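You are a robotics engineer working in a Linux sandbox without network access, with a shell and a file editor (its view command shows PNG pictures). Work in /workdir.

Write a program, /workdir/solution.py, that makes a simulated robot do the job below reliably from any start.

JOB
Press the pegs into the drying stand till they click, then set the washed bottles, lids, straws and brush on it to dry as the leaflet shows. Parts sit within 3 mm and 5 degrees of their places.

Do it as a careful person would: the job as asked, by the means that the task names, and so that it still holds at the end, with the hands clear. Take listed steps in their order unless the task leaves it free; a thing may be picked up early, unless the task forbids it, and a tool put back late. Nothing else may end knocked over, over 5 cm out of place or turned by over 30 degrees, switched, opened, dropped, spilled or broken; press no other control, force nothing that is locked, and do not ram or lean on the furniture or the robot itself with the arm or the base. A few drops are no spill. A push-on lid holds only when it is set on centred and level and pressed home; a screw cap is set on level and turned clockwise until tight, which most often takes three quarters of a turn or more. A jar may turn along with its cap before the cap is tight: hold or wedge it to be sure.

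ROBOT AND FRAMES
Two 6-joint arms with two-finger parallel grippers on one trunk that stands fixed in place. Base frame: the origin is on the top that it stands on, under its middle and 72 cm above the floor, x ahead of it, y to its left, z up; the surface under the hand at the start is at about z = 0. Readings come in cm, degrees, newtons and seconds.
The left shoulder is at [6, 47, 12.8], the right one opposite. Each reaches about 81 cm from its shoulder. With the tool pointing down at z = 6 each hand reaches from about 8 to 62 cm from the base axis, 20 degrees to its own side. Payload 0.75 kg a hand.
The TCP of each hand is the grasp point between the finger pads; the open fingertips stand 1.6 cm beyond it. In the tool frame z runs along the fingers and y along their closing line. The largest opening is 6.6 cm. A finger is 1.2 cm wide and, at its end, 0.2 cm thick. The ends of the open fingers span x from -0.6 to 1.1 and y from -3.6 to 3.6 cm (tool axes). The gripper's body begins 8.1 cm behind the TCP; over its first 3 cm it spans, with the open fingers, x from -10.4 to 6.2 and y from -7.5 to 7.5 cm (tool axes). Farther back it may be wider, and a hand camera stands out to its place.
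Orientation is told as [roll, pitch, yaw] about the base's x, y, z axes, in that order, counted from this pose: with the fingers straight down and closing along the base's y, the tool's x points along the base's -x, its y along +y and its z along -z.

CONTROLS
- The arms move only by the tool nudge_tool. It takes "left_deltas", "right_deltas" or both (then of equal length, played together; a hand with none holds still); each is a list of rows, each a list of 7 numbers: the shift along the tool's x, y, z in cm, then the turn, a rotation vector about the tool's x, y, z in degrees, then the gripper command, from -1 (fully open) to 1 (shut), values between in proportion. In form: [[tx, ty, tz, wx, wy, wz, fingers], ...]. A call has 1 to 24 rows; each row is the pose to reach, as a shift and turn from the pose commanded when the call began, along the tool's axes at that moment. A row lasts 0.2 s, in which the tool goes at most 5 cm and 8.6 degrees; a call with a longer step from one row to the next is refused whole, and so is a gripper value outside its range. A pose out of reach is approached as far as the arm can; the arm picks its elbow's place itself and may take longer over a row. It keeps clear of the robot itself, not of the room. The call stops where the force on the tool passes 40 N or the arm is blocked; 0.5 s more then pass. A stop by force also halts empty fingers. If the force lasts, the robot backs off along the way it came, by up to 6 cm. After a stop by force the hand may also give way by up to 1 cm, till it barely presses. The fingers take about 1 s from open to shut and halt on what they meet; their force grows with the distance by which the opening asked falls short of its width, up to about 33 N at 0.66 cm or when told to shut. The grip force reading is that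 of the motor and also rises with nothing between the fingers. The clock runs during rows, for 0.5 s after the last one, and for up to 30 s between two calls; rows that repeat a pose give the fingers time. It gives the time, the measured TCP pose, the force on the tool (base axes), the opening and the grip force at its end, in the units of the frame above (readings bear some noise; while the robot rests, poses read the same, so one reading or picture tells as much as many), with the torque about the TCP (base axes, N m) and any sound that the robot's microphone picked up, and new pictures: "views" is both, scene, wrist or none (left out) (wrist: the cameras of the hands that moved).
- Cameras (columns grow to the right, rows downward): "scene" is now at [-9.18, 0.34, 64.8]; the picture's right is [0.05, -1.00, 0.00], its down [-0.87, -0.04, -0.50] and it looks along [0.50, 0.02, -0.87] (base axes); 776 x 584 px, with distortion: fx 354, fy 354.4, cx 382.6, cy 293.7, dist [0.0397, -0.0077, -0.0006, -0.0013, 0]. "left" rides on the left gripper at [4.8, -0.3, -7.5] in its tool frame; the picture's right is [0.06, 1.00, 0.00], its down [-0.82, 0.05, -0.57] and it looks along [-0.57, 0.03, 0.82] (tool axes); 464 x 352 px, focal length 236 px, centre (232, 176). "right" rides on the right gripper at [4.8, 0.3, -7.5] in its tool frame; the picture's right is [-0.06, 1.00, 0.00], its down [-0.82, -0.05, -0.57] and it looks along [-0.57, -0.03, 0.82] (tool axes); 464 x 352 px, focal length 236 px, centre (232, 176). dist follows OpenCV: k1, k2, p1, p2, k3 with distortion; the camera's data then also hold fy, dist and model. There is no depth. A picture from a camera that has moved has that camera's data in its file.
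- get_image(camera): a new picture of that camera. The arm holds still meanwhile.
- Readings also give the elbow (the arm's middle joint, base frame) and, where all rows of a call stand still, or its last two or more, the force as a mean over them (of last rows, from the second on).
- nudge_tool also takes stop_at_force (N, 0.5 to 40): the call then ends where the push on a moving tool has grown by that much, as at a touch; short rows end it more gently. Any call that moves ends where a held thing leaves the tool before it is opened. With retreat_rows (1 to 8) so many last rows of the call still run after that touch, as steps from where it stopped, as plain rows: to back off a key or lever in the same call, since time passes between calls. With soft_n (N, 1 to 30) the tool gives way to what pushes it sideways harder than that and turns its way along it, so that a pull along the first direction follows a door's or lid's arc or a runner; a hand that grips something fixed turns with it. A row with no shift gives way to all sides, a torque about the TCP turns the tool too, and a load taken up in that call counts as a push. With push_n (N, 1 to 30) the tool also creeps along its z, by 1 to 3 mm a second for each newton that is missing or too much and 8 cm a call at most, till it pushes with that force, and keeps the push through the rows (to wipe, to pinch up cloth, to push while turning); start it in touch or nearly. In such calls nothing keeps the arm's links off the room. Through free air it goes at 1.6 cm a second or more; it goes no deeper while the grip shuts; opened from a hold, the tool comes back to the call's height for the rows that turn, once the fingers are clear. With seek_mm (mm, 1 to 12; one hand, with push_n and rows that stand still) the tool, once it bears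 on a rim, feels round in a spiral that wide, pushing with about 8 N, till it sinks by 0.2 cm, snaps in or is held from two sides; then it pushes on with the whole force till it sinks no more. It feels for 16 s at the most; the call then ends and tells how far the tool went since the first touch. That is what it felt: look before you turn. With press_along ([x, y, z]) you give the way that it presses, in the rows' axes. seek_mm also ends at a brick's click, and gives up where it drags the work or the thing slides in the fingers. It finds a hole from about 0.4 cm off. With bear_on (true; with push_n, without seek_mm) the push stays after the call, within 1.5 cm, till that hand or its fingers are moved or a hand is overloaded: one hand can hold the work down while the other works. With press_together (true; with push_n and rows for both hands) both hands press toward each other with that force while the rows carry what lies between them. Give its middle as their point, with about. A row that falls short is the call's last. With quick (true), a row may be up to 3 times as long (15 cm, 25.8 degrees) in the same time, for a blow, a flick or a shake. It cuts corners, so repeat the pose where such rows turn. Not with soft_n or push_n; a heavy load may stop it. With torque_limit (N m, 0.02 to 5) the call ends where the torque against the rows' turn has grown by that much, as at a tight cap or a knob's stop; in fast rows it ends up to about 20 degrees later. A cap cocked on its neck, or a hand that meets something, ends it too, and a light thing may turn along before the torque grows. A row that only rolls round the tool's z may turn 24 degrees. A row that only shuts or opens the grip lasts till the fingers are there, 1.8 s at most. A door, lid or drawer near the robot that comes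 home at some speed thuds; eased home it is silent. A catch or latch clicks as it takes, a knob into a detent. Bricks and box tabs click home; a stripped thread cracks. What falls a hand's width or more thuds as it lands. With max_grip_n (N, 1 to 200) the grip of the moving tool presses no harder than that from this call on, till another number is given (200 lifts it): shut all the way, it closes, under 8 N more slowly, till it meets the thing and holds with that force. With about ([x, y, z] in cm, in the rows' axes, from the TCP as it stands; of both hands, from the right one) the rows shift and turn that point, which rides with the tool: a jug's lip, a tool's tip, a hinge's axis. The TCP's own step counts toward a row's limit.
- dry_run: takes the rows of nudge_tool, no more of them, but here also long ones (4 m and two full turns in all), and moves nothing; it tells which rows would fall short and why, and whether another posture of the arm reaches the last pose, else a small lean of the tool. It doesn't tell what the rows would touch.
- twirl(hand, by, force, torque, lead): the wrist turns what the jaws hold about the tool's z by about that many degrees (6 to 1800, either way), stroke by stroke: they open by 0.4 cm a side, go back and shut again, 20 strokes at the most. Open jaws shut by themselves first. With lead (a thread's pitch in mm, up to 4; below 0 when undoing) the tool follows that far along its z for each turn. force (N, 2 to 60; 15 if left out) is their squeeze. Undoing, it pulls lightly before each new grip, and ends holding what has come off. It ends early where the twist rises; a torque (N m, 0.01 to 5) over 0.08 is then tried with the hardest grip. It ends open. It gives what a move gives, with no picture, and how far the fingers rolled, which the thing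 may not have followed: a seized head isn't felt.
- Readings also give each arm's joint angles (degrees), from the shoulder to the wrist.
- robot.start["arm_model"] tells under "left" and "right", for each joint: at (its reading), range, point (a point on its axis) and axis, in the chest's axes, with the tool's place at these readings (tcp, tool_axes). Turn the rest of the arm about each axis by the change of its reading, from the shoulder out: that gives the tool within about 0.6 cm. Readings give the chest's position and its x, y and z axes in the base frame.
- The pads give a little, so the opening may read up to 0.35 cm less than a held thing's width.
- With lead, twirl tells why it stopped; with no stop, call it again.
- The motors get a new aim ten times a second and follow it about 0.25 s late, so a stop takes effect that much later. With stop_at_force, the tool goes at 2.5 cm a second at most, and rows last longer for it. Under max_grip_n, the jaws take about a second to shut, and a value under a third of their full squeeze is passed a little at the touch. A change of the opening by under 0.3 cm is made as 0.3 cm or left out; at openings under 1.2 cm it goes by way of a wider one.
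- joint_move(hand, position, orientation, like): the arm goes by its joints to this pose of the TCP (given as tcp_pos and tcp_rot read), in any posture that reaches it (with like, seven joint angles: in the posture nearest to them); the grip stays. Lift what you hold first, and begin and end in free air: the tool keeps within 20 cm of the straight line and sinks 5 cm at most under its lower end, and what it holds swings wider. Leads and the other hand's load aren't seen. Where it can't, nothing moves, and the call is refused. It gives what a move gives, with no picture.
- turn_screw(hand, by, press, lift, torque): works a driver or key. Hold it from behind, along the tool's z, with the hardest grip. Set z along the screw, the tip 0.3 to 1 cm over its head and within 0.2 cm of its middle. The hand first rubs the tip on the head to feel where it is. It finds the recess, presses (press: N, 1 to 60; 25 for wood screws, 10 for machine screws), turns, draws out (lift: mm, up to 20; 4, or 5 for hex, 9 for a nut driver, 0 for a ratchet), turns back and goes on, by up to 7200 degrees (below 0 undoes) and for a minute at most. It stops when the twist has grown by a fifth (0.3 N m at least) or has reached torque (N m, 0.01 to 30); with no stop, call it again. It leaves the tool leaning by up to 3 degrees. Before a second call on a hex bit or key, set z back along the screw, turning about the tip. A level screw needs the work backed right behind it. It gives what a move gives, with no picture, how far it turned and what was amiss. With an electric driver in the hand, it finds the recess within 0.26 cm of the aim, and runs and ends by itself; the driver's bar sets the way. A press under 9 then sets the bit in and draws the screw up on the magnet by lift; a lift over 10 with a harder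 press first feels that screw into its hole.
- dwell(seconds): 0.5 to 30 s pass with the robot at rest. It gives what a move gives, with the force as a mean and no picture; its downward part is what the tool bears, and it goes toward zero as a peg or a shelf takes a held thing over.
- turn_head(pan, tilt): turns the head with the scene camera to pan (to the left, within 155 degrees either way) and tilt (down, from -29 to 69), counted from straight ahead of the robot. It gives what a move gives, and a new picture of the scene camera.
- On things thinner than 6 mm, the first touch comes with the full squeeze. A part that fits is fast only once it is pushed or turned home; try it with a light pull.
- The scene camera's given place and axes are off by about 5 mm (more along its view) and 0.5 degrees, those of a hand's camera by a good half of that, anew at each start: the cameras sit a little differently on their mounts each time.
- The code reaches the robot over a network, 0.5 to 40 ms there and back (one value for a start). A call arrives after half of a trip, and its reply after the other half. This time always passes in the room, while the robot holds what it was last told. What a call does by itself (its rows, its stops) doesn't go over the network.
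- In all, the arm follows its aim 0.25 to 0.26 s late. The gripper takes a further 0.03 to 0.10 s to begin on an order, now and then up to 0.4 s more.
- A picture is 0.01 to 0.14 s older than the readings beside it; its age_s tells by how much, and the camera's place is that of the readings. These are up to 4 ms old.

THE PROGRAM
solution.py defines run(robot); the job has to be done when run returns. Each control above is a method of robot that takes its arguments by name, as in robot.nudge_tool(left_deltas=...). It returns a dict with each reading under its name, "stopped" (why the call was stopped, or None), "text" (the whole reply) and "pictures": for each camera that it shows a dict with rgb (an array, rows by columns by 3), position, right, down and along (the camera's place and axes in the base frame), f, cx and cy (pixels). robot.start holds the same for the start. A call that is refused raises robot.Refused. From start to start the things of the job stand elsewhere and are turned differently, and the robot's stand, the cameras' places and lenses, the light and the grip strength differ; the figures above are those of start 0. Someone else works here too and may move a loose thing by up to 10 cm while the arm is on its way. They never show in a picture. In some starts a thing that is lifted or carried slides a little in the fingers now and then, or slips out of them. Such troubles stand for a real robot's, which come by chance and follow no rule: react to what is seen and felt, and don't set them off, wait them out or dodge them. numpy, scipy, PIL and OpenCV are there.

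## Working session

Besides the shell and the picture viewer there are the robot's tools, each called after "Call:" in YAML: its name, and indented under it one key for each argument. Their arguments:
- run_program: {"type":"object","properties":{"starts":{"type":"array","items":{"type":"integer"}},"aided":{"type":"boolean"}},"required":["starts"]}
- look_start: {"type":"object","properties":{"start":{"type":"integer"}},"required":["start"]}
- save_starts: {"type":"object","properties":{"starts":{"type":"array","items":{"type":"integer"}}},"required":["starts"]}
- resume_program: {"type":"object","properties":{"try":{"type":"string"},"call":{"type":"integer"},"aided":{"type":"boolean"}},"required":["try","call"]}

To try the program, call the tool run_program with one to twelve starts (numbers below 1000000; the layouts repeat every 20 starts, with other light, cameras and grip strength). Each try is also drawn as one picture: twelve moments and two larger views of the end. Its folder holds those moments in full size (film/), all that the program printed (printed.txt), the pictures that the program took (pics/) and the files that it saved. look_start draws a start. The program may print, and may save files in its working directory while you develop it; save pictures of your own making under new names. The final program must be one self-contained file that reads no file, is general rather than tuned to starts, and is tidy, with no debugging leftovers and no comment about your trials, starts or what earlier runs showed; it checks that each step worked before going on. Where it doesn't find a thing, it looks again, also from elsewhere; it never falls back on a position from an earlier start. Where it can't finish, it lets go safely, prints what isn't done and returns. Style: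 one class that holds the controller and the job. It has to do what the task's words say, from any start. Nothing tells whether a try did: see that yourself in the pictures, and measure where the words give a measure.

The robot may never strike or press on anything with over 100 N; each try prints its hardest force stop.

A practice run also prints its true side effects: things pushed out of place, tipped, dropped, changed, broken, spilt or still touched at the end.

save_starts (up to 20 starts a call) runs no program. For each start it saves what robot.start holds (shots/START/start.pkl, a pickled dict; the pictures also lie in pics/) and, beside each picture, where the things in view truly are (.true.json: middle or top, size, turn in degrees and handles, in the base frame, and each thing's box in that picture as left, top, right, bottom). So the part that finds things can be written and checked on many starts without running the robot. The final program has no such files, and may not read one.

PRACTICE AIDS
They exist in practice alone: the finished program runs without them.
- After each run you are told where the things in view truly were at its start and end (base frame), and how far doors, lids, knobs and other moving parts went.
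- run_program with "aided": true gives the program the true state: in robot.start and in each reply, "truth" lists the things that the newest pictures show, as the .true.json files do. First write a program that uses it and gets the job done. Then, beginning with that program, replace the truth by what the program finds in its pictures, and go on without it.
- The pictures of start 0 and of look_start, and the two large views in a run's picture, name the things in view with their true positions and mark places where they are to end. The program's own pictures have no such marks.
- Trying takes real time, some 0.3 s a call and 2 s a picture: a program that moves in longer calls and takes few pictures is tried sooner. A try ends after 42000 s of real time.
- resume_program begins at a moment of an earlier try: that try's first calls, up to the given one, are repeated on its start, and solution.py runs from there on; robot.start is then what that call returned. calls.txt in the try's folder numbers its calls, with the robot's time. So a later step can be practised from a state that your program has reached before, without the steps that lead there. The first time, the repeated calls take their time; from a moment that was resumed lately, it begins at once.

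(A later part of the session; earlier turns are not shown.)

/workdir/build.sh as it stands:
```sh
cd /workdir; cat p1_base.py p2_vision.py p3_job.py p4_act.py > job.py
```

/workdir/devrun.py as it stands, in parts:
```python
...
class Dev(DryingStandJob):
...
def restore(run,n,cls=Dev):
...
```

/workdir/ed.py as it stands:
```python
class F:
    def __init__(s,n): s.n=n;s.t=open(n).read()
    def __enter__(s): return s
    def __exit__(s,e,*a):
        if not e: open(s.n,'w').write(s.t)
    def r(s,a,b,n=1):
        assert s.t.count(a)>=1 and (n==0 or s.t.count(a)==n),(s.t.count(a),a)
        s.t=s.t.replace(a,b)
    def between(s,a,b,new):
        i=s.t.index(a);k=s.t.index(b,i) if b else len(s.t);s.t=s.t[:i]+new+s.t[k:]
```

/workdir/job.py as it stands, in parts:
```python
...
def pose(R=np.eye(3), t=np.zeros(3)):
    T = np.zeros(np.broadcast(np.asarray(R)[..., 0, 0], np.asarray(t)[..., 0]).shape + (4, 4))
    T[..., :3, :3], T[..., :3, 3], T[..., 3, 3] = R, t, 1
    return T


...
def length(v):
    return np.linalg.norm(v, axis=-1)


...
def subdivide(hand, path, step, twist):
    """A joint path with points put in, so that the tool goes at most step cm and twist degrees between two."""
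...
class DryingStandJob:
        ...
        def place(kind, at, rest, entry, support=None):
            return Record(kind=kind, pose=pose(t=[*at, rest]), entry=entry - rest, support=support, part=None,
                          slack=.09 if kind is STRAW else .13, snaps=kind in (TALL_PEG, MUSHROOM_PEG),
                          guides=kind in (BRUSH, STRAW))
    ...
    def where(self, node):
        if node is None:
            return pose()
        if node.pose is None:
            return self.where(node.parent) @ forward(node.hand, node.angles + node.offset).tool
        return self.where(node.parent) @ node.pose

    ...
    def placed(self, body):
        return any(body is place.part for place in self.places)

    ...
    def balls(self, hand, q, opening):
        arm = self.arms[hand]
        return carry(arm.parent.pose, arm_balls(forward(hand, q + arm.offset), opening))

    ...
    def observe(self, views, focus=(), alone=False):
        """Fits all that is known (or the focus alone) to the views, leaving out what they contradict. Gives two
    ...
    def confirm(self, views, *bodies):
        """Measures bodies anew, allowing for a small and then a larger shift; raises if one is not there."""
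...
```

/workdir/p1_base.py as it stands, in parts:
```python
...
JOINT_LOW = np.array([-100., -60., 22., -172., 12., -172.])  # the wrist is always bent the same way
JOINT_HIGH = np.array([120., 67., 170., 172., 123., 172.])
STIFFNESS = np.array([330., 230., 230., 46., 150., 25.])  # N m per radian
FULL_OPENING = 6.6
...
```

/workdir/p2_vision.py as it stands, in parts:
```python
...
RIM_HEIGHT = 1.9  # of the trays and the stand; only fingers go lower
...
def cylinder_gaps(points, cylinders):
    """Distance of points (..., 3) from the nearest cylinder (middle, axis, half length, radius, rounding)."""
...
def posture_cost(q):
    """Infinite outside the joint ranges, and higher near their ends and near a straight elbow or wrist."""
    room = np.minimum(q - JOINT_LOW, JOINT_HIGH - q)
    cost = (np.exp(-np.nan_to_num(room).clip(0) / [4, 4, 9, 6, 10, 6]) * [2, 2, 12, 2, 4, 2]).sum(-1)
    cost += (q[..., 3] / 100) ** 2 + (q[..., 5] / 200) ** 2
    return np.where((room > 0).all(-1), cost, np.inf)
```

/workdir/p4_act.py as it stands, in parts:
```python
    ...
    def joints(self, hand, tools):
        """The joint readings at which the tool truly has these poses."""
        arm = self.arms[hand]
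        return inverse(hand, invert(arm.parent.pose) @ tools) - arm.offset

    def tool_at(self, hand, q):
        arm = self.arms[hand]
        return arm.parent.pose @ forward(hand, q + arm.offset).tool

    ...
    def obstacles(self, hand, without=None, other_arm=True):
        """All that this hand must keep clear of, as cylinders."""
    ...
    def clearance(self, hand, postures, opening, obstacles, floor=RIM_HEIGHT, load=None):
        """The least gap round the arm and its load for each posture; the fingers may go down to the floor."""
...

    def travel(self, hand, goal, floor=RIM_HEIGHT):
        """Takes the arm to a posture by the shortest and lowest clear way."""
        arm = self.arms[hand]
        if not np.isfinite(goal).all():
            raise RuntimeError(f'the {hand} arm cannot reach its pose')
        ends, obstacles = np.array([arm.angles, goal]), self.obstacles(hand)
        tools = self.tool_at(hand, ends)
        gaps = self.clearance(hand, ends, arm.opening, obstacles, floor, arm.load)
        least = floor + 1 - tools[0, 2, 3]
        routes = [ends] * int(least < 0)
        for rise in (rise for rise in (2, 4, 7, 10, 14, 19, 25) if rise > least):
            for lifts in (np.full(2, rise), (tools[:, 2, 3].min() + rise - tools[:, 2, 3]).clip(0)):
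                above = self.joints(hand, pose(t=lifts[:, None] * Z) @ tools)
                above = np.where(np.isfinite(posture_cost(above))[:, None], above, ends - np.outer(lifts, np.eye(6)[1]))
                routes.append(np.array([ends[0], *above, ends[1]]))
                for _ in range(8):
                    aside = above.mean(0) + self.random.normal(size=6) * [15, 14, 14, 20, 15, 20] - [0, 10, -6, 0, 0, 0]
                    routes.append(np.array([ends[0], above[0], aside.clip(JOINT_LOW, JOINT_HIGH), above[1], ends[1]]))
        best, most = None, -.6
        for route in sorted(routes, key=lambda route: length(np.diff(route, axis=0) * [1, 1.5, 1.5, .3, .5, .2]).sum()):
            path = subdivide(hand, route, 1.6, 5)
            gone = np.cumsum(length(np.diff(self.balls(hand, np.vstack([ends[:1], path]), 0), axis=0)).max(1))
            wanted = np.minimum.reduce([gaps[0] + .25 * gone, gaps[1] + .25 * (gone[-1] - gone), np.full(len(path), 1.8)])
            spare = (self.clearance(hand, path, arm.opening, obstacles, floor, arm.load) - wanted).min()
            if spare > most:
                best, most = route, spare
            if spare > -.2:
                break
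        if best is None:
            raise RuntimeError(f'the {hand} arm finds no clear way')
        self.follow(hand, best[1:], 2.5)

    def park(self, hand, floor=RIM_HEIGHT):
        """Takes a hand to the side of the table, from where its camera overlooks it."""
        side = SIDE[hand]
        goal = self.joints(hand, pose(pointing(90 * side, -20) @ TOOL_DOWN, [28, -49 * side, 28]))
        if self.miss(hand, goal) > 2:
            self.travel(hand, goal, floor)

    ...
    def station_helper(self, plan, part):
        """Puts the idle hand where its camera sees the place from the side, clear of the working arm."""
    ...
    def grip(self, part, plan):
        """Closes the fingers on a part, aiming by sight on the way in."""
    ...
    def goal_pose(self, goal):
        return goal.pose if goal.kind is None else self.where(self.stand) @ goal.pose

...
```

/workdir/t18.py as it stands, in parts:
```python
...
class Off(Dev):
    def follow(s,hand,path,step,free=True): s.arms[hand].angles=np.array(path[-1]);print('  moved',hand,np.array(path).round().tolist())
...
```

```bash
cd /workdir && cat >> t18.py <<'E'
print('-----')
def why(s,hand,goal,floor=RIM_HEIGHT):
    arm=s.arms[hand];ends, obstacles = np.array([arm.angles, goal]), s.obstacles(hand);tools=s.tool_at(hand,ends)
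    gaps = s.clearance(hand, ends, arm.opening, obstacles, floor, arm.load)
    for rise in (4,10,19):
        lifts=np.full(2,rise);above = s.joints(hand, pose(t=lifts[:, None] * Z) @ tools)
        ok=np.isfinite(posture_cost(above))
        above = np.where(ok[:, None], above, ends - np.outer(lifts, np.eye(6)[1]))
        path=subdivide(hand,np.array([ends[0],*above,ends[1]]),1.6,5)
        gone = np.cumsum(length(np.diff(s.balls(hand, np.vstack([ends[:1], path]), 0), axis=0)).max(1))
        wanted = np.minimum.reduce([gaps[0] + .25 * gone, gaps[1] + .25 * (gone[-1] - gone), np.full(len(path), 1.8)])
        c=s.clearance(hand, path, arm.opening, obstacles, floor, arm.load)
        print(rise,ok,np.round(c,1));print('   ',np.round(wanted,1))
        i=(c-wanted).argmin();b=s.balls(hand,path[i:i+1],arm.opening)[0,:-4];g=cylinder_gaps(b,obstacles)-BALL_RADII[:-4];print('   worst',i,g.argmin(),g.min(),b[g.argmin()])
class Off2(Off):
    def travel(s,hand,goal,floor=RIM_HEIGHT):
        try: Dev.travel(s,hand,goal,floor)
        except RuntimeError: why(s,hand,goal,floor);raise
for run,n,k in (('022_start107',308,7),('022_start111',609,13),('022_start104',464,None)):
    j,v=restore(run,n,Off2);j.loud=0
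    try:
        if k is None:
            j.confirm(v,j.arms['left'].load)
            j.travel('left',j.joints('left',pose(t=Z*2.5)@j.tool_at('left',np.array([69,1,137,36,45,70.]))))
        else:
            j.observe(v);place=j.places[k];target=j.goal_pose(place)[:3,3]
            part=min((p for p in j.parts if p.kind is place.kind and not j.placed(p)),key=lambda part: length(j.where(part)[:3, 3] - target))
            plan=j.plan(part,place);j.station_helper(plan,part);j.grip(part,plan)
    except (Stop,RuntimeError) as e: print(repr(e))
E
python3 t18.py | sed -n '/-----/,$p'
```

```text
-----
[308 635s] PLAN orange bottle left cost 11.9 h 9.5 lean -125 at [39.   44.73  7.29] q [ -25.    8.  138.   72.   56. -137.] [104.  -2. 146. -35.  62. -56.] [ 3.03 29.    2.56] 8.7s
  moved right [[-22.0, -23.0, 105.0, 20.0, 105.0, -108.0]]
4 [ True  True] [ 2.3  2.6  3.3  1.6  0.4 -0.2 -0.9 -0.3  0.4  1.2  1.8  1.5  1.3  1.4  1.9  2.5  2.9  2.4  1.7  1.5  1.6  2.1  1.7  1.3  0.8  0.3 -0.2 -0.7 -1.2 -1.5 -2.5 -3.5 -4.5
 -5.5 -5.9 -5.9 -5.9 -5.9 -5.9 -5.8 -5.7 -5.6 -5.4 -5.3 -5.1 -4.9 -4.7 -4.5 -4.2 -4.  -3.7 -3.4 -3.  -2.7 -2.6 -2.9 -2.7 -2.9 -2.8 -2.7 -2.5 -2.5 -2.1 -1.7 -1.3 -0.7
 -0.2  0.4  1.   1.7  1.5  1.5  1.5  1.5]
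    [1.8 1.8 1.8 1.8 1.8 1.8 1.8 1.8 1.8 1.8 1.8 1.8 1.8 1.8 1.8 1.8 1.8 1.8 1.8 1.8 1.8 1.8 1.8 1.8 1.8 1.8 1.8 1.8 1.8 1.8 1.8 1.8 1.8 1.8 1.8 1.8 1.8 1.8 1.8 1.8 1.8 1.8
 1.8 1.8 1.8 1.8 1.8 1.8 1.8 1.8 1.8 1.8 1.8 1.8 1.8 1.8 1.8 1.8 1.8 1.8 1.8 1.8 1.8 1.8 1.8 1.8 1.8 1.8 1.8 1.8 1.8 1.8 1.8 1.5]
   worst 36 19 -0.8324713754846094 [37.25 27.35 10.87]
10 [ True  True] [ 2.3  2.7  3.4  4.5  5.7  7.   7.9  7.3  6.5  5.9  5.3  4.7  4.5  4.7  5.3  6.   6.7  7.   7.   6.1  5.   4.1  3.1  2.2  1.6  1.1  0.6  0.1 -0.3 -0.8 -1.3 -1.7 -2.1
 -2.4 -3.4 -4.5 -5.5 -6.6 -6.8 -6.8 -6.8 -6.7 -6.6 -6.5 -6.4 -6.2 -6.  -5.8 -5.5 -5.2 -4.9 -4.6 -4.3 -3.9 -3.5 -3.1 -2.7 -2.2 -1.7 -1.2 -0.7 -0.3 -0.   0.2  0.5  0.9
  1.3  1.9  2.4  2.5  2.   1.5  1.4  1.3  1.2  1.2  1.3  1.4  1.5]
    [1.8 1.8 1.8 1.8 1.8 1.8 1.8 1.8 1.8 1.8 1.8 1.8 1.8 1.8 1.8 1.8 1.8 1.8 1.8 1.8 1.8 1.8 1.8 1.8 1.8 1.8 1.8 1.8 1.8 1.8 1.8 1.8 1.8 1.8 1.8 1.8 1.8 1.8 1.8 1.8 1.8 1.8
 1.8 1.8 1.8 1.8 1.8 1.8 1.8 1.8 1.8 1.8 1.8 1.8 1.8 1.8 1.8 1.8 1.8 1.8 1.8 1.8 1.8 1.8 1.8 1.8 1.8 1.8 1.8 1.8 1.8 1.8 1.8 1.8 1.8 1.8 1.8 1.8 1.5]
   worst 39 15 -0.3699984792277468 [38.61 27.82 14.29]
19 [ True  True] [ 2.1  2.2  3.   4.1  5.4  6.8  7.8  8.   8.2  8.4  8.6  8.5  8.5  8.4  8.6  8.7  8.9  9.   9.2  9.3  9.5  9.6  9.2  8.   6.8  5.7  4.6  3.5  3.1  2.5  1.5  0.8  0.1
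 -0.9 -1.7 -2.5 -2.8 -3.1 -3.3 -3.5 -3.7 -3.9 -4.2 -4.2 -4.2 -4.2 -4.1 -4.1 -4.3 -4.3 -4.2 -4.  -3.7 -3.5 -3.5 -3.7 -3.8 -3.9 -3.6 -3.3 -2.9 -2.5 -2.1 -1.7 -1.3 -0.9
 -0.4  0.   0.5  1.   1.5  2.   2.5  2.   1.5  1.2  1.   0.8  0.7  0.6  0.5  0.5  0.6  0.7  0.8  1.   1.2  1.5]
    [1.8 1.8 1.8 1.8 1.8 1.8 1.8 1.8 1.8 1.8 1.8 1.8 1.8 1.8 1.8 1.8 1.8 1.8 1.8 1.8 1.8 1.8 1.8 1.8 1.8 1.8 1.8 1.8 1.8 1.8 1.8 1.8 1.8 1.8 1.8 1.8 1.8 1.8 1.8 1.8 1.8 1.8
 1.8 1.8 1.8 1.8 1.8 1.8 1.8 1.8 1.8 1.8 1.8 1.8 1.8 1.8 1.8 1.8 1.8 1.8 1.8 1.8 1.8 1.8 1.8 1.8 1.8 1.8 1.8 1.8 1.8 1.8 1.8 1.8 1.8 1.8 1.8 1.8 1.8 1.8 1.8 1.8 1.8 1.8
 1.8 1.8 1.8 1.5]
   worst 49 22 10.055060976970037 [40.44 31.59 24.59]
RuntimeError('the left arm finds no clear way')
[609 1212s] PLAN straw left cost 4.2 h 7.0 lean 55 at [26.55 31.74  1.72] q [ 51.  15. 121. -17.  76. -28.] [ 83.  44.  66. -56.  57.  89.]  0.2s
  moved right [[30.0, -24.0, 139.0, 44.0, 48.0, -81.0]]
4 [ True  True] [ 5.3  5.6  5.8  5.6  4.7  4.1  3.8  3.   1.7  0.8  0.5  0.9  1.6  0.8 -0.2 -0.8 -0.7 -0.3  0.   0.6  1.   0.7 -0.3 -1.1 -1.6 -1.7 -1.1 -0.1  1.   0.9  0.9  1. ]
    [1.8 1.8 1.8 1.8 1.8 1.8 1.8 1.8 1.8 1.8 1.8 1.8 1.8 1.8 1.8 1.8 1.8 1.8 1.8 1.8 1.8 1.8 1.8 1.8 1.8 1.8 1.8 1.8 1.8 1.6 1.3 1. ]
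   worst 25 39 -1.2892944681001808 [27.62 10.63 17.36]
10 [ True  True] [5.3 5.6 5.8 6.1 6.3 6.5 6.8 7.7 8.7 8.3 7.6 7.1 6.3 5.4 4.7 4.2 3.8 3.9 3.2 2.4 2.  1.9 2.4 3.4 4.4 5.4 5.7 4.9 4.3 3.7 3.4 3.3 3.6 2.4 1.4 0.8 0.6 0.7 0.8 1. ]
    [1.8 1.8 1.8 1.8 1.8 1.8 1.8 1.8 1.8 1.8 1.8 1.8 1.8 1.8 1.8 1.8 1.8 1.8 1.8 1.8 1.8 1.8 1.8 1.8 1.8 1.8 1.8 1.8 1.8 1.8 1.8 1.8 1.8 1.8 1.8 1.8 1.8 1.7 1.3 1. ]
   worst 36 39 1.0238543423895852 [26.62 13.95 16.21]
19 [False  True] [ 5.4  5.7  6.   6.3  6.5  6.8  7.   7.4  7.7  8.2  8.6  9.1  9.9 10.8 11.6 12.1 12.1 12.2 12.2 11.8 11.4 10.6 10.1  9.6  9.4  9.2  9.2  9.4  9.9 10.5 10.7 10.3  9.9
  9.6  9.4  9.2  9.1  9.   8.8  8.5  7.1  5.6  4.2  2.8  1.6  0.6 -0.   0.   0.3  0.6  1. ]
    [1.8 1.8 1.8 1.8 1.8 1.8 1.8 1.8 1.8 1.8 1.8 1.8 1.8 1.8 1.8 1.8 1.8 1.8 1.8 1.8 1.8 1.8 1.8 1.8 1.8 1.8 1.8 1.8 1.8 1.8 1.8 1.8 1.8 1.8 1.8 1.8 1.8 1.8 1.8 1.8 1.8 1.8
 1.8 1.8 1.8 1.8 1.8 1.8 1.7 1.3 1. ]
   worst 46 39 0.3988419995023911 [27.11 13.35 17.57]
RuntimeError('the left arm finds no clear way')
4 [ True  True] [ 0.4  0.4  0.4  0.7  1.1  1.5  1.8  2.3  2.3  2.1  1.8  1.6  1.1  0.3 -0.4 -1.2 -0.7 -0.9 -0.4 -0.4 -0.3 -0.6 -0.5 -0.9 -0.7 -0.9  0.3  1.2  1.3  1.7  2.   2.6  3.3
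  4.1  4.1  4.1  4.1  4.   4.   2.7  1.3 -0. ]
    [ 0.7  1.   1.4  1.7  1.8  1.8  1.8  1.8  1.8  1.8  1.8  1.8  1.8  1.8  1.8  1.8  1.8  1.8  1.8  1.8  1.8  1.8  1.8  1.8  1.8  1.8  1.8  1.8  1.8  1.8  1.8  1.8  1.8
  1.8  1.8  1.8  1.8  1.4  1.   0.7  0.3 -0. ]
   worst 15 20 -1.1567387502619686 [29.07  9.07 12.48]
10 [ True  True] [ 0.5  0.5  0.6  0.6  0.5  0.5  0.4  0.8  1.1  1.5  1.9  2.4  2.5  3.   3.4  3.8  3.5  2.9  2.5  2.   1.5  1.3  1.3  1.1  1.3  1.8  2.2  2.6  2.9  3.   3.3  3.9  4.2
  4.8  5.7  6.7  7.9  8.5  8.9  9.5 10.2 10.1 10.   8.6  7.1  5.7  4.2  2.8  1.4 -0. ]
    [ 0.7  1.1  1.4  1.8  1.8  1.8  1.8  1.8  1.8  1.8  1.8  1.8  1.8  1.8  1.8  1.8  1.8  1.8  1.8  1.8  1.8  1.8  1.8  1.8  1.8  1.8  1.8  1.8  1.8  1.8  1.8  1.8  1.8
  1.8  1.8  1.8  1.8  1.8  1.8  1.8  1.8  1.8  1.8  1.8  1.8  1.4  1.1  0.7  0.3 -0. ]
   worst 6 39 7.1989628586009236 [39.91  3.27 22.43]
19 [False  True] [ 0.5  0.6  0.7  0.8  0.8  0.8  0.7  0.6  0.5  0.3  0.1  0.3  0.6  1.   1.4  1.6  2.2  3.1  4.1  3.6  3.1  4.2  5.3  6.5  7.4  7.5  7.8  8.2  8.7  9.3  9.7 10.1 10.5
 11.  11.3 11.7 12.2 12.9 13.4 13.4 13.4 13.1 12.8 12.6 12.5 11.9 11.4 11.  10.6 10.3 10.   8.5  7.   5.6  4.1  2.7  1.4 -0. ]
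    [ 0.8  1.2  1.7  1.8  1.8  1.8  1.8  1.8  1.8  1.8  1.8  1.8  1.8  1.8  1.8  1.8  1.8  1.8  1.8  1.8  1.8  1.8  1.8  1.8  1.8  1.8  1.8  1.8  1.8  1.8  1.8  1.8  1.8
  1.8  1.8  1.8  1.8  1.8  1.8  1.8  1.8  1.8  1.8  1.8  1.8  1.8  1.8  1.8  1.8  1.8  1.8  1.8  1.8  1.5  1.1  0.7  0.4 -0. ]
   worst 10 52 10.415652282201053 [12.51 39.36 27.02]
RuntimeError('the left arm finds no clear way')
```

```bash
cd /workdir && python3 - <<'E'
from ed import F
with F('p4_act.py') as f:
    f.between("    def travel(self","    def park(self",'''    def travel(self, hand, goal, floor=RIM_HEIGHT):
        """Takes the arm to a posture: straight, over the things between or, failing that, round them."""
        arm = self.arms[hand]
        if not np.isfinite(goal).all():
            raise RuntimeError(f'the {hand} arm cannot reach its pose')
        ends, obstacles = np.array([arm.angles, goal]), self.obstacles(hand)
        tools, balls = self.tool_at(hand, ends), self.balls(hand, ends, 0)
        gaps = self.clearance(hand, ends, arm.opening, obstacles, floor, arm.load)

        def advance(route):
            """The postures along a route as far as it is clear, and whether all of it is; its ends may be tight."""
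            path = subdivide(hand, route, 1.6, 5)
            away = length(self.balls(hand, path, 0)[:, None] - balls).max(-1)
            wanted = (gaps - .25 + .2 * away).min(1).clip(None, 1.6)
            clear = np.minimum.accumulate(self.clearance(hand, path, arm.opening, obstacles, floor, arm.load) > wanted)
            return path[clear], clear[-1]

        least = floor + 1 - tools[0, 2, 3]
        routes = [ends] * int(least < 0)
        for rise in (rise for rise in (2, 4, 7, 10, 14, 19, 25) if rise > least):
            for lifts in (np.full(2, rise), (tools[:, 2, 3].min() + rise - tools[:, 2, 3]).clip(0)):
                above = self.joints(hand, pose(t=lifts[:, None] * Z) @ tools)
                above = np.where(np.isfinite(posture_cost(above))[:, None], above, ends - np.outer(lifts, np.eye(6)[1]))
                routes.append(np.array([ends[0], *above, ends[1]]))
        routes.sort(key=lambda route: length(np.diff(route, axis=0) * JOINT_WEIGHTS).sum())
        route = next((route for route in routes if advance(route)[1]), None)
        if route is None:
            route = find_route(ends, advance, self.random)
        if route is None:
            raise RuntimeError(f'the {hand} arm finds no clear way')
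        self.follow(hand, route[1:], 2.5)

''')
with F('p2_vision.py') as f:
    f.t+='''

def find_route(ends, advance, random):
    """Grows a tree of clear moves from each end till they meet, and cuts the corners of the route found."""
    def grow(tree, target):
        branch = min(tree, key=lambda branch: length((branch[-1] - target) * JOINT_WEIGHTS))
        path, arrived = advance([branch[-1], target])
        if len(path):
            tree.append(branch + [path[-1] if arrived else path[len(path) * 3 // 4]])
        return arrived

    trees = [[[end]] for end in ends]
    for step in range(400):
        near, far = trees[step % 2], trees[1 - step % 2]
        target = near[random.integers(len(near))][-1] + random.normal(size=6) * [14, 12, 12, 25, 16, 25] - [0, 4, 0, 0, 0, 0]
        grow(near, target.clip(JOINT_LOW, JOINT_HIGH))
        if grow(far, near[-1][-1]):
            route, rest = [ends[0]], trees[0][-1][1:] + trees[1][-1][-2::-1]
            while rest:
                farthest = next((i for i in range(len(rest) - 1, 0, -1) if advance([route[-1], rest[i]])[1]), 0)
                route, rest = route + [rest[farthest]], rest[farthest + 1:]
            return np.array(route)
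    return None
'''
with F('p1_base.py') as f:
    f.r("STIFFNESS = ","JOINT_WEIGHTS = np.array([1, 1.5, 1.5, .3, .5, .2])  # how much each joint's turn lengthens a way\nSTIFFNESS = ")
E
sh build.sh; python3 t18.py | sed '/-----/,$d'
```

```text
[308 635s] PLAN orange bottle left cost 11.9 h 9.5 lean -125 at [39.   44.73  7.29] q [ -25.    8.  138.   72.   56. -137.] [104.  -2. 146. -35.  62. -56.] [ 3.03 29.    2.56] 8.9s
  moved right [[-22.0, -23.0, 105.0, 20.0, 105.0, -108.0]]
  travel 0.0s
  moved left [[96.0, 13.0, 22.0, -72.0, 21.0, 128.0], [-27.0, -49.0, 120.0, 16.0, 40.0, -135.0], [-35.0, 1.0, 137.0, 61.0, 65.0, -131.0]]
  travel 1.8s
Stop()
[609 1212s] PLAN straw left cost 4.2 h 7.0 lean 55 at [26.55 31.74  1.72] q [ 51.  15. 121. -17.  76. -28.] [ 83.  44.  66. -56.  57.  89.]  0.2s
  moved right [[30.0, -24.0, 139.0, 44.0, 48.0, -81.0]]
  travel 0.0s
  moved left [[78.0, 10.0, 79.0, -43.0, 50.0, 98.0], [51.0, 2.0, 102.0, -35.0, 79.0, 67.0], [47.0, 12.0, 123.0, -3.0, 105.0, -12.0], [54.0, 13.0, 112.0, -15.0, 87.0, -30.0]]
  travel 0.3s
Stop()
  moved left [[57.0, 18.0, 88.0, -20.0, 68.0, -8.0], [46.0, -20.0, 126.0, -6.0, 63.0, 31.0], [69.0, -3.0, 135.0, 33.0, 50.0, 74.0]]
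  travel 0.4s
```

```bash
cd /workdir && python3 - <<'E'
from ed import F
with F('p2_vision.py') as f:
    f.between("    trees = [[[end]]",None,'''    trees = [[[end]] for end in ends]
    for step in range(400):
        near, far = trees[step % 2], trees[1 - step % 2]
        stride = random.normal([0, -4, 0, 0, 0, 0], [14, 12, 12, 25, 16, 25])
        grow(near, (near[random.integers(len(near))][-1] + stride).clip(JOINT_LOW + 12, JOINT_HIGH - 8))
        if grow(far, near[-1][-1]):
            break
    else:
        return None
    route = np.array(trees[0][-1] + trees[1][-1][-2::-1])
    for _ in range(60):
        legs = np.sort(random.integers(len(route) - 1, size=2))
        cut = route[legs] + random.random((2, 1)) * (route[legs + 1] - route[legs])
        if legs[0] < legs[1] and advance(cut)[1]:
            route = np.vstack([route[:legs[0] + 1], cut, route[legs[1] + 1:]])
    return route
''')
E
sh build.sh; python3 t18.py | sed '/-----/,$d'; sed -n '/PLAN straw/,$p' runs/022_start104/log.txt | grep -v obs | sed -n '40,125p' | cut -c1-190
```

```text
[308 635s] PLAN orange bottle left cost 11.9 h 9.5 lean -125 at [39.   44.73  7.29] q [ -25.    8.  138.   72.   56. -137.] [104.  -2. 146. -35.  62. -56.] [ 3.03 29.    2.56] 9.0s
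  moved right [[-22.0, -23.0, 105.0, 20.0, 105.0, -108.0]]
  travel 0.0s
  moved left [[87.0, 30.0, 76.0, -58.0, 69.0, 98.0], [86.0, 28.0, 79.0, -52.0, 71.0, 93.0], [85.0, 27.0, 80.0, -50.0, 72.0, 91.0], [83.0, 23.0, 82.0, -43.0, 76.0, 84.0], [80.0, 17.0, 85.0, -35.0, 84.0, 73.0], [81.0, 16.0, 84.0, -36.0, 87.0, 73.0], [81.0, 15.0, 84.0, -36.0, 89.0, 73.0], [-6.0, -13.0, 121.0, 23.0, 82.0, -103.0], [-26.0, -19.0, 129.0, 36.0, 80.0, -143.0], [-31.0, -21.0, 131.0, 39.0, 80.0, -153.0], [-31.0, -21.0, 131.0, 39.0, 81.0, -154.0], [-34.0, -11.0, 134.0, 52.0, 70.0, -137.0], [-35.0, -8.0, 136.0, 56.0, 66.0, -132.0], [-35.0, -6.0, 136.0, 57.0, 65.0, -130.0], [-35.0, -6.0, 137.0, 58.0, 68.0, -130.0], [-35.0, 1.0, 137.0, 61.0, 65.0, -131.0]]
  travel 0.8s
Stop()
[609 1212s] PLAN straw left cost 4.2 h 7.0 lean 55 at [26.55 31.74  1.72] q [ 51.  15. 121. -17.  76. -28.] [ 83.  44.  66. -56.  57.  89.]  0.2s
  moved right [[30.0, -24.0, 139.0, 44.0, 48.0, -81.0]]
  travel 0.0s
  moved left [[86.0, 29.0, 69.0, -38.0, 67.0, 75.0], [69.0, 14.0, 84.0, -38.0, 68.0, 77.0], [68.0, 13.0, 85.0, -38.0, 68.0, 77.0], [61.0, 6.0, 91.0, -38.0, 69.0, 78.0], [61.0, 6.0, 91.0, -38.0, 69.0, 78.0], [50.0, 7.0, 105.0, -26.0, 84.0, 24.0], [44.0, 8.0, 114.0, -19.0, 94.0, -9.0], [51.0, 11.0, 113.0, -16.0, 90.0, -25.0], [53.0, 12.0, 112.0, -15.0, 89.0, -27.0], [54.0, 13.0, 112.0, -15.0, 87.0, -30.0]]
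  travel 0.4s
Stop()
  moved left [[51.0, 36.0, 67.0, -20.0, 82.0, -52.0], [51.0, 34.0, 68.0, -19.0, 82.0, -48.0], [51.0, 34.0, 69.0, -19.0, 81.0, -47.0], [51.0, 33.0, 69.0, -18.0, 81.0, -46.0], [53.0, 10.0, 95.0, -9.0, 73.0, -4.0], [59.0, -6.0, 119.0, 7.0, 62.0, 43.0], [59.0, -6.0, 119.0, 7.0, 62.0, 43.0], [62.0, -5.0, 124.0, 15.0, 58.0, 52.0], [69.0, -3.0, 135.0, 32.0, 50.0, 73.0], [69.0, -3.0, 135.0, 33.0, 50.0, 74.0], [69.0, -3.0, 135.0, 33.0, 50.0, 74.0]]
  travel 0.6s
[707 1465s]   glide [-0.09 -0.03  0.84] off [-0.02 -0.08  3.02] 0.5 [-0.7  0.4  7.4]
[708 1466s]   held [-0.05 -0.03  3.  ] 0.2 p -59.9 s -0.5 [7.93 0.07 5.21] w 0.66 TRUE [12.62 -2.54 10.8 ] tilt 3
[709 1468s]   glide [0.06 0.23 0.01] off [0.09 0.22 4.19] 0.2 [ 0.5 -4.6 -2.5]
[710 1469s]   held [0.12 0.16 4.28] 0.5 p -59.7 s -0.5 [7.87 0.06 5.23] w 0.66 TRUE [12.32 -2.43 12.  ] tilt 3
[711 1471s]   glide [0.03 0.   0.03] off [ 0.01 -0.07  3.47] 0.4 [-0.8  9.7  0.2]
[712 1473s]   glide [ 0.03 -0.08  0.86] off [ 0.14 -0.19  3.05] 0.9 [-1.1  0.8  7.9]
[713 1474s]   held [ 0.02 -0.08  3.  ] 0.2 p -60.9 s -0.6 [8.   0.09 5.1 ] w 0.66 TRUE [12.62 -2.44 10.8 ] tilt 3
[714 1476s]   glide [ 0.09 -0.05 -0.27] off [ 0.07 -0.01  3.91] 0.3 [ 0.1 -1.1 -4.2]
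[715 1477s]   held [ 0.09 -0.05  3.99] 0.1 p -60.7 s -0.6 [7.95 0.07 5.09] w 0.66 TRUE [12.62 -2.44 11.7 ] tilt 3
[716 1479s]   glide [-0.05  0.04 -0.06] off [0.01 0.02 3.37] 0.4 [0.2 0.7 2.1]
[717 1481s]   glide [ 0.   -0.02  0.85] off [ 0.12 -0.13  3.04] 1.0 [-1.6  1.6  7.2]
[718 1482s]   held [ 0.02 -0.04  3.05] 0.1 p -61.7 s -0.6 [8.02 0.08 4.93] w 0.66 TRUE [12.52 -2.44 10.8 ] tilt 3
[719 1484s]   glide [ 0.03 -0.05  0.  ] off [ 0.06 -0.01  4.18] 0.2 [ 0.6 -0.5 -5.2]
Again: the straw does not go in
[721 1487s]   glide [-0.02 -0.18 -0.19] [ 0.9 -0.7 -4.1]
[724 1491s]   held [0.13 0.19 5.42] 0.2 p -61.6 s -0.4 [7.87 0.04 4.88] w 0.66 TRUE [12.43 -2.34 13.1 ] tilt 3
[725 1493s]   glide [-0.01  0.05  0.15] off [-0.01  0.06  4.33] 0.1 [ 0.2 -0.1  3.4]
[726 1494s]   held [-0.01  0.05  4.3 ] 0.1 p -61.6 s -0.3 [7.84 0.03 4.89] w 0.66 TRUE [12.52 -2.54 12.  ] tilt 3
[727 1496s]   glide [-0.08 -0.02  0.02] off [-0.1  -0.    3.45] 0.1 [0.4 1.1 2.1]
[728 1498s]   glide [ 0.01  0.16 -0.12] off [0.03 0.19 4.46] 0.2 [-0.2 -1.  -4.6]
[729 1499s]   glide [ 0.05 -0.06 -0.06] off [ 0.03 -0.11  4.02] 0.3 [-1.3  7.7  0.9]
[730 1500s]   glide [-0.2  -0.02  0.02] off [-0.18 -0.04  3.45] 0.2 [-0.4 -1.   2.8]
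[731 1502s]   glide [ 0.08 -0.07  0.02] off [ 0.07 -0.02  4.6 ] 0.3 [ 0.7 -1.8 -4.2]
[732 1504s]   glide [0.01 0.02 0.12] off [-0.01 -0.    4.2 ] 0.2 [0.8 0.  2.6]
[733 1505s]   glide [ 0.01  0.11 -0.05] off [-0.01  0.09  3.38] 0.2 [-0.4 -0.8  2. ]
[734 1508s]   glide [-0.05 -0.04  0.88] off [ 0.02 -0.16  3.07] 0.9 [-0.8  2.7  7.7]
[735 1508s]   held [ 0.15 -0.22  3.13] 1.2 p -61.3 s -0.3 [7.82 0.04 4.97] w 0.66 TRUE [12.62 -2.54 10.8 ] tilt 3
[736 1511s]   glide [ 0.05  0.08 -0.13] off [0.05 0.11 4.04] 0.2 [ 0.4 -0.9 -3.7]
[737 1511s]   held [ 0.23 -0.16  4.07] 1.3 p -59.9 s -0.3 [7.67 0.03 5.27] w 0.66 TRUE [12.42 -2.53 11.8 ] tilt 2
[738 1514s]   glide [ 0.15 -0.    0.17] off [ 0.16 -0.02  3.6 ] 0.1 [-0.7  8.   1.6]
[739 1515s]   glide [ 0.08 -0.07 -0.08] off [ 0.11 -0.04  4.5 ] 0.2 [ 0.9 -5.3 -3. ]
[740 1516s]   glide [-0.19  0.01  0.12] off [-0.17 -0.02  4.2 ] 0.2 [ 0.6 -0.9  3.1]
[741 1518s]   glide [-0.03  0.05  0.02] off [-0.    0.02  3.45] 0.2 [ 0.  -0.7  3. ]
[742 1520s]   glide [-0.    0.09 -0.21] off [-0.03  0.14  1.97] 0.3 [-1.6  3.2  1.9]
[743 1521s]   held [-0.02  0.12  2.02] 0.2 p -59.9 s -0.2 [7.68 0.01 5.26] w 0.66 TRUE [12.32 -2.63  9.7 ] tilt 1
[744 1523s]   glide [-0.02  0.07  0.1 ] off [-0.06  0.08  0.7 ] 0.2 [ 0.9 -3.   2.1]
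[745 1526s]   glide [-0.07  0.    0.1 ] off [-0.08  0.01  0.15] 0.1 [-1.4  0.8  5.1]
[747 1529s]   glide [ 0.13 -0.06 -0.2 ] [ 1.2 -8.3 -1.7]
[748 1530s] FREE straw [-0.04  0.03  0.07] 0.8 stand [25.18 -1.7 ] TRUE [12.41 -2.73  7.8 ] tilt 0
[749 1531s] PLAN straw left cost 4.6 h 8.5 lean 55 at [19.41 31.67  1.71] q [ 65.  12. 126. -14.  74. -20.] [ 86.  32.  84. -64.  28.  80.]  0.3s
[757 1548s]   glide [-0.   -0.18 -0.04] [ 0.8 -1.4  2.6]
[759 1551s]   glide [ 0.11 -0.1  -0.05] [ 0.1 -0.8  3.8]
[761 1555s]   glide [ 0.01  0.03 -0.01] [-0.5 -0.9 -4.1]
[765 1564s]   held [-0.1  -0.1   5.39] 0.1 p -55.9 s -0.1 [ 7.46 -0.01  5.62] w 0.66 TRUE [12.39 -6.14 13.1 ] tilt 1
[766 1566s]   glide [ 0.03 -0.04 -0.08] off [ 0.03 -0.03  4.1 ] 0.1 [-0.1  0.   2.1]
[767 1567s]   held [ 0.03 -0.    4.05] 0.2 p -55.9 s -0.1 [ 7.5  -0.01  5.65] w 0.66 TRUE [12.3  -6.03 11.8 ] tilt 0
[768 1570s]   glide [-0.03  0.1  -0.04] off [-0.03  0.12  3.39] 0.1 [-0.3 -1.7  1.9]
[769 1571s]   glide [-0.16  0.05 -0.07] off [-0.17  0.07  4.51] 0.2 [ 0.5 -0.2 -4. ]
[770 1573s]   glide [-0.07  0.04 -0.06] off [-0.1   0.04  4.02] 0.2 [-1.4 -1.3  2.1]
[771 1574s]   glide [0.02 0.07 0.  ] off [-0.01  0.07  3.43] 0.2 [ 0.4 -0.6  2.9]
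[772 1576s]   glide [ 0.03 -0.04  0.07] off [ 0.06 -0.05  2.25] 0.2 [ 0.3 -0.9  2.8]
[773 1577s]   held [ 0.07 -0.04  2.22] 0.3 p -55.8 s -0.1 [ 7.51 -0.01  5.65] w 0.66 TRUE [12.4  -6.04 10.  ] tilt 1
[774 1579s]   glide [ 0.05 -0.06  0.13] off [ 0.05 -0.05  0.73] 0.0 [-1.2 -0.7  2.7]
[775 1582s]   glide [ 0.02 -0.06  0.05] off [ 0.01 -0.07  0.1 ] 0.1 [-0.5  0.2  2.4]
[777 1585s]   glide [ 0.07  0.06 -0.15] [ 1.2 -8.8 -3.2]
[778 1586s] FREE straw [ 0.   -0.02  0.02] 0.4 stand [25.15 -1.66] TRUE [12.39 -6.14  7.8 ] tilt 0
[796 1644s] CHECK red bottle True [-0.    0.06  0.06] 0.3 TRUE [5.95 4.19 9.6 ] tilt 180
[796 1644s] CHECK orange bottle True [0.02 0.02 0.05] 0.2 TRUE [-2.35  4.28  9.6 ] tilt 180
[796 1644s] CHECK teal bottle True [ 0.05 -0.08  0.08] 0.0 TRUE [-10.55   4.37   9.7 ] tilt 180
[796 1644s] CHECK red lid True [ 0.07 -0.09  0.08] 0.3 TRUE [ 6.16 -4.22  7.1 ] tilt 0
[796 1644s] CHECK orange lid True [0.05 0.02 0.07] 0.6 TRUE [-2.35 -4.22  7.1 ] tilt 0
[796 1644s] CHECK teal lid True [-0.04  0.09  0.07] 1.0 TRUE [-10.85  -4.22   7.1 ] tilt 0
[796 1644s] CHECK brush True [ 0.04 -0.02 -0.06] 0.4 TRUE [12.49  5.27 10.1 ] tilt 0
[796 1644s] CHECK straw True [ 0.13 -0.06  0.01] 0.5 TRUE [12.53  0.76  7.8 ] tilt 180
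[796 1644s] CHECK straw True [-0.02 -0.03 -0.09] 0.4 TRUE [12.41 -2.73  7.8 ] tilt 0
[796 1644s] CHECK straw True [-0.   -0.04 -0.04] 0.4 TRUE [12.39 -6.14  7.8 ] tilt 0
[796 1644s] END real 1913s
```

```bash
cd /workdir; cat zoom.py; sed -n '/PLAN straw/,$p' runs/022_start104/log.txt | sed -n '28,52p' | cut -c1-190; python3 zoom.py 022_start104 701 708 726
```

```text
from devrun import *
import sys
run=sys.argv[1];rows=[];K=int(os.environ.get('K',5));W=int(os.environ.get('W',36))
for n in map(int,sys.argv[2:]):
    j,v=restore(run,n);j.loud=0
    f=[a.load for a in j.arms.values() if a.load]
    try: j.confirm(v,*f,j.stand)
    except RuntimeError as e: print(e)
    p=j.where(f[0])[:3,3]+Z*float(os.environ.get('H',.8)) if f else np.array(eval(os.environ['P']),float)
    for x in v[:2]:
        j.aim_view(x);c=project(x,p[None])[0][0].astype(int).clip(W,x.size-W)
        o=overlay(j,x,K)[(c[1]-W)*K:(c[1]+W)*K,(c[0]-W)*K:(c[0]+W)*K]
        rows.append(o)
V.sheet(rows,cols=4,k=1,gain=1.15)
[677 1408s]   glide [-0.23  0.08 -0.11] [ -0.4 -10.7  -0.8]
[678 1409s]   obs [('straw', 110.0, 0.83), ('stand', 246.0, 0.91)] wrong []
[678 1409s] FREE straw [ 0.02 -0.02  0.1 ] 0.1 stand [25.18 -1.67] TRUE [12.43  0.77  7.8 ] tilt 180
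[679 1410s]   obs [] wrong []
[679 1410s] PLAN straw left cost 3.8 h 8.5 lean 55 at [22.65 31.63  1.72] q [ 60.  14. 123. -17.  74. -23.] [ 88.  42.  67. -60.  53.  86.]  0.3s
[686 1425s]   obs [('straw', 78.0, 0.97)] wrong []
[687 1427s]   glide [ 0.09 -0.08 -0.01] [ 0.5 -1.2  3.3]
[688 1428s]   obs [('straw', 76.0, 0.99)] wrong []
[689 1430s]   glide [ 0.13 -0.09 -0.04] [-0.8 -1.4  2.5]
[691 1434s]   glide [ 0.02 -0.15 -0.07] [ 0.2  0.2 -4.7]
[692 1434s]   obs [('straw', 50.0, 0.88)] wrong []
[695 1446s]   obs [('straw', 95.0, 0.54), ('stand', 213.0, 0.93)] wrong []
[695 1446s]   held [-0.81  0.01  5.64] 2.7 p -58.0 s -0.1 [7.69 0.01 5.49] w 0.66 TRUE [12.5  -3.04 13.4 ] tilt 1
[696 1448s]   glide [-0.04 -0.02 -0.13] off [-0.06 -0.01  4.04] 0.1 [-0.2 -1.1  2.4]
[697 1449s]   obs [('straw', 94.0, 0.6), ('stand', 219.0, 0.9)] wrong []
[697 1449s]   held [-0.17  0.1   3.98] 0.7 p -58.6 s -0.2 [7.79 0.02 5.4 ] w 0.66 TRUE [12.52 -2.64 11.7 ] tilt 2
[698 1451s]   glide [-0.1   0.04  0.04] off [-0.19  0.11  3.46] 0.7 [-0.9 -0.9  1.8]
[699 1453s]   glide [-0.    0.19 -0.15] off [0.01 0.22 4.43] 0.1 [-0.3  0.4 -4.2]
[700 1454s]   glide [ 0.01 -0.09  0.11] off [ 0.06 -0.11  4.19] 0.3 [-0.5  8.8  0.6]
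[701 1455s]   glide [-0.02 -0.06  0.06] off [-0.04 -0.06  3.49] 0.1 [-0.7 -1.8  1.8]
[702 1458s]   glide [ 0.06 -0.09  0.85] off [ 0.13 -0.2   3.04] 0.8 [-1.   1.4  6.7]
[703 1458s]   obs [('straw', 93.0, 0.57), ('stand', 209.0, 0.91)] wrong []
[703 1458s]   held [ 0.15 -0.18  3.06] 0.7 p -58.6 s -0.4 [7.77 0.05 5.36] w 0.66 TRUE [12.62 -2.44 10.8 ] tilt 3
[704 1460s]   glide [ 0.2   0.09 -0.09] off [0.22 0.12 4.09] 0.2 [ 0.2 -0.9 -4.1]
[705 1461s]   obs [('straw', 96.0, 0.69), ('stand', 221.0, 0.9)] wrong []Traceback (most recent call last):
  File "/workdir/zoom.py", line 5, in <module>
    j,v=restore(run,n);j.loud=0
        ~~~~~~~^^^^^^^
  File "/workdir/devrun.py", line 94, in restore
    f=glob.glob(f'/workdir/runs/{run}/s{n:04d}.pkl')[0];state,pics,names,reading=pickle.load(open(f,'rb'))
      ~~~~~~~~~~~~~~~~~~~~~~~~~~~~~~~~~~~~~~~~~~~~~~^^^
IndexError: list index out of range
```

View /workdir/v/a.png

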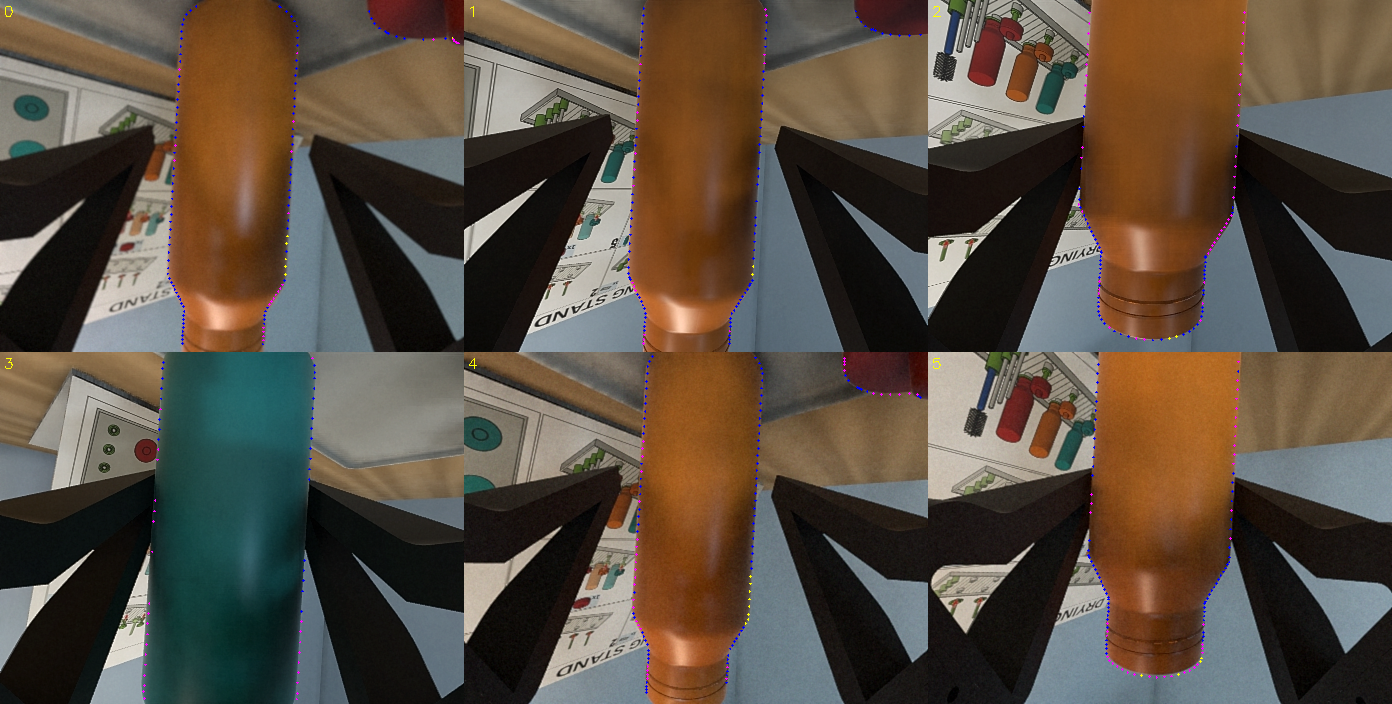

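```bash
cd /workdir && K=3 W=58 H=3.5 python3 zoom.py 022_start104 695 697 708 726
```

```text
(no output)
```

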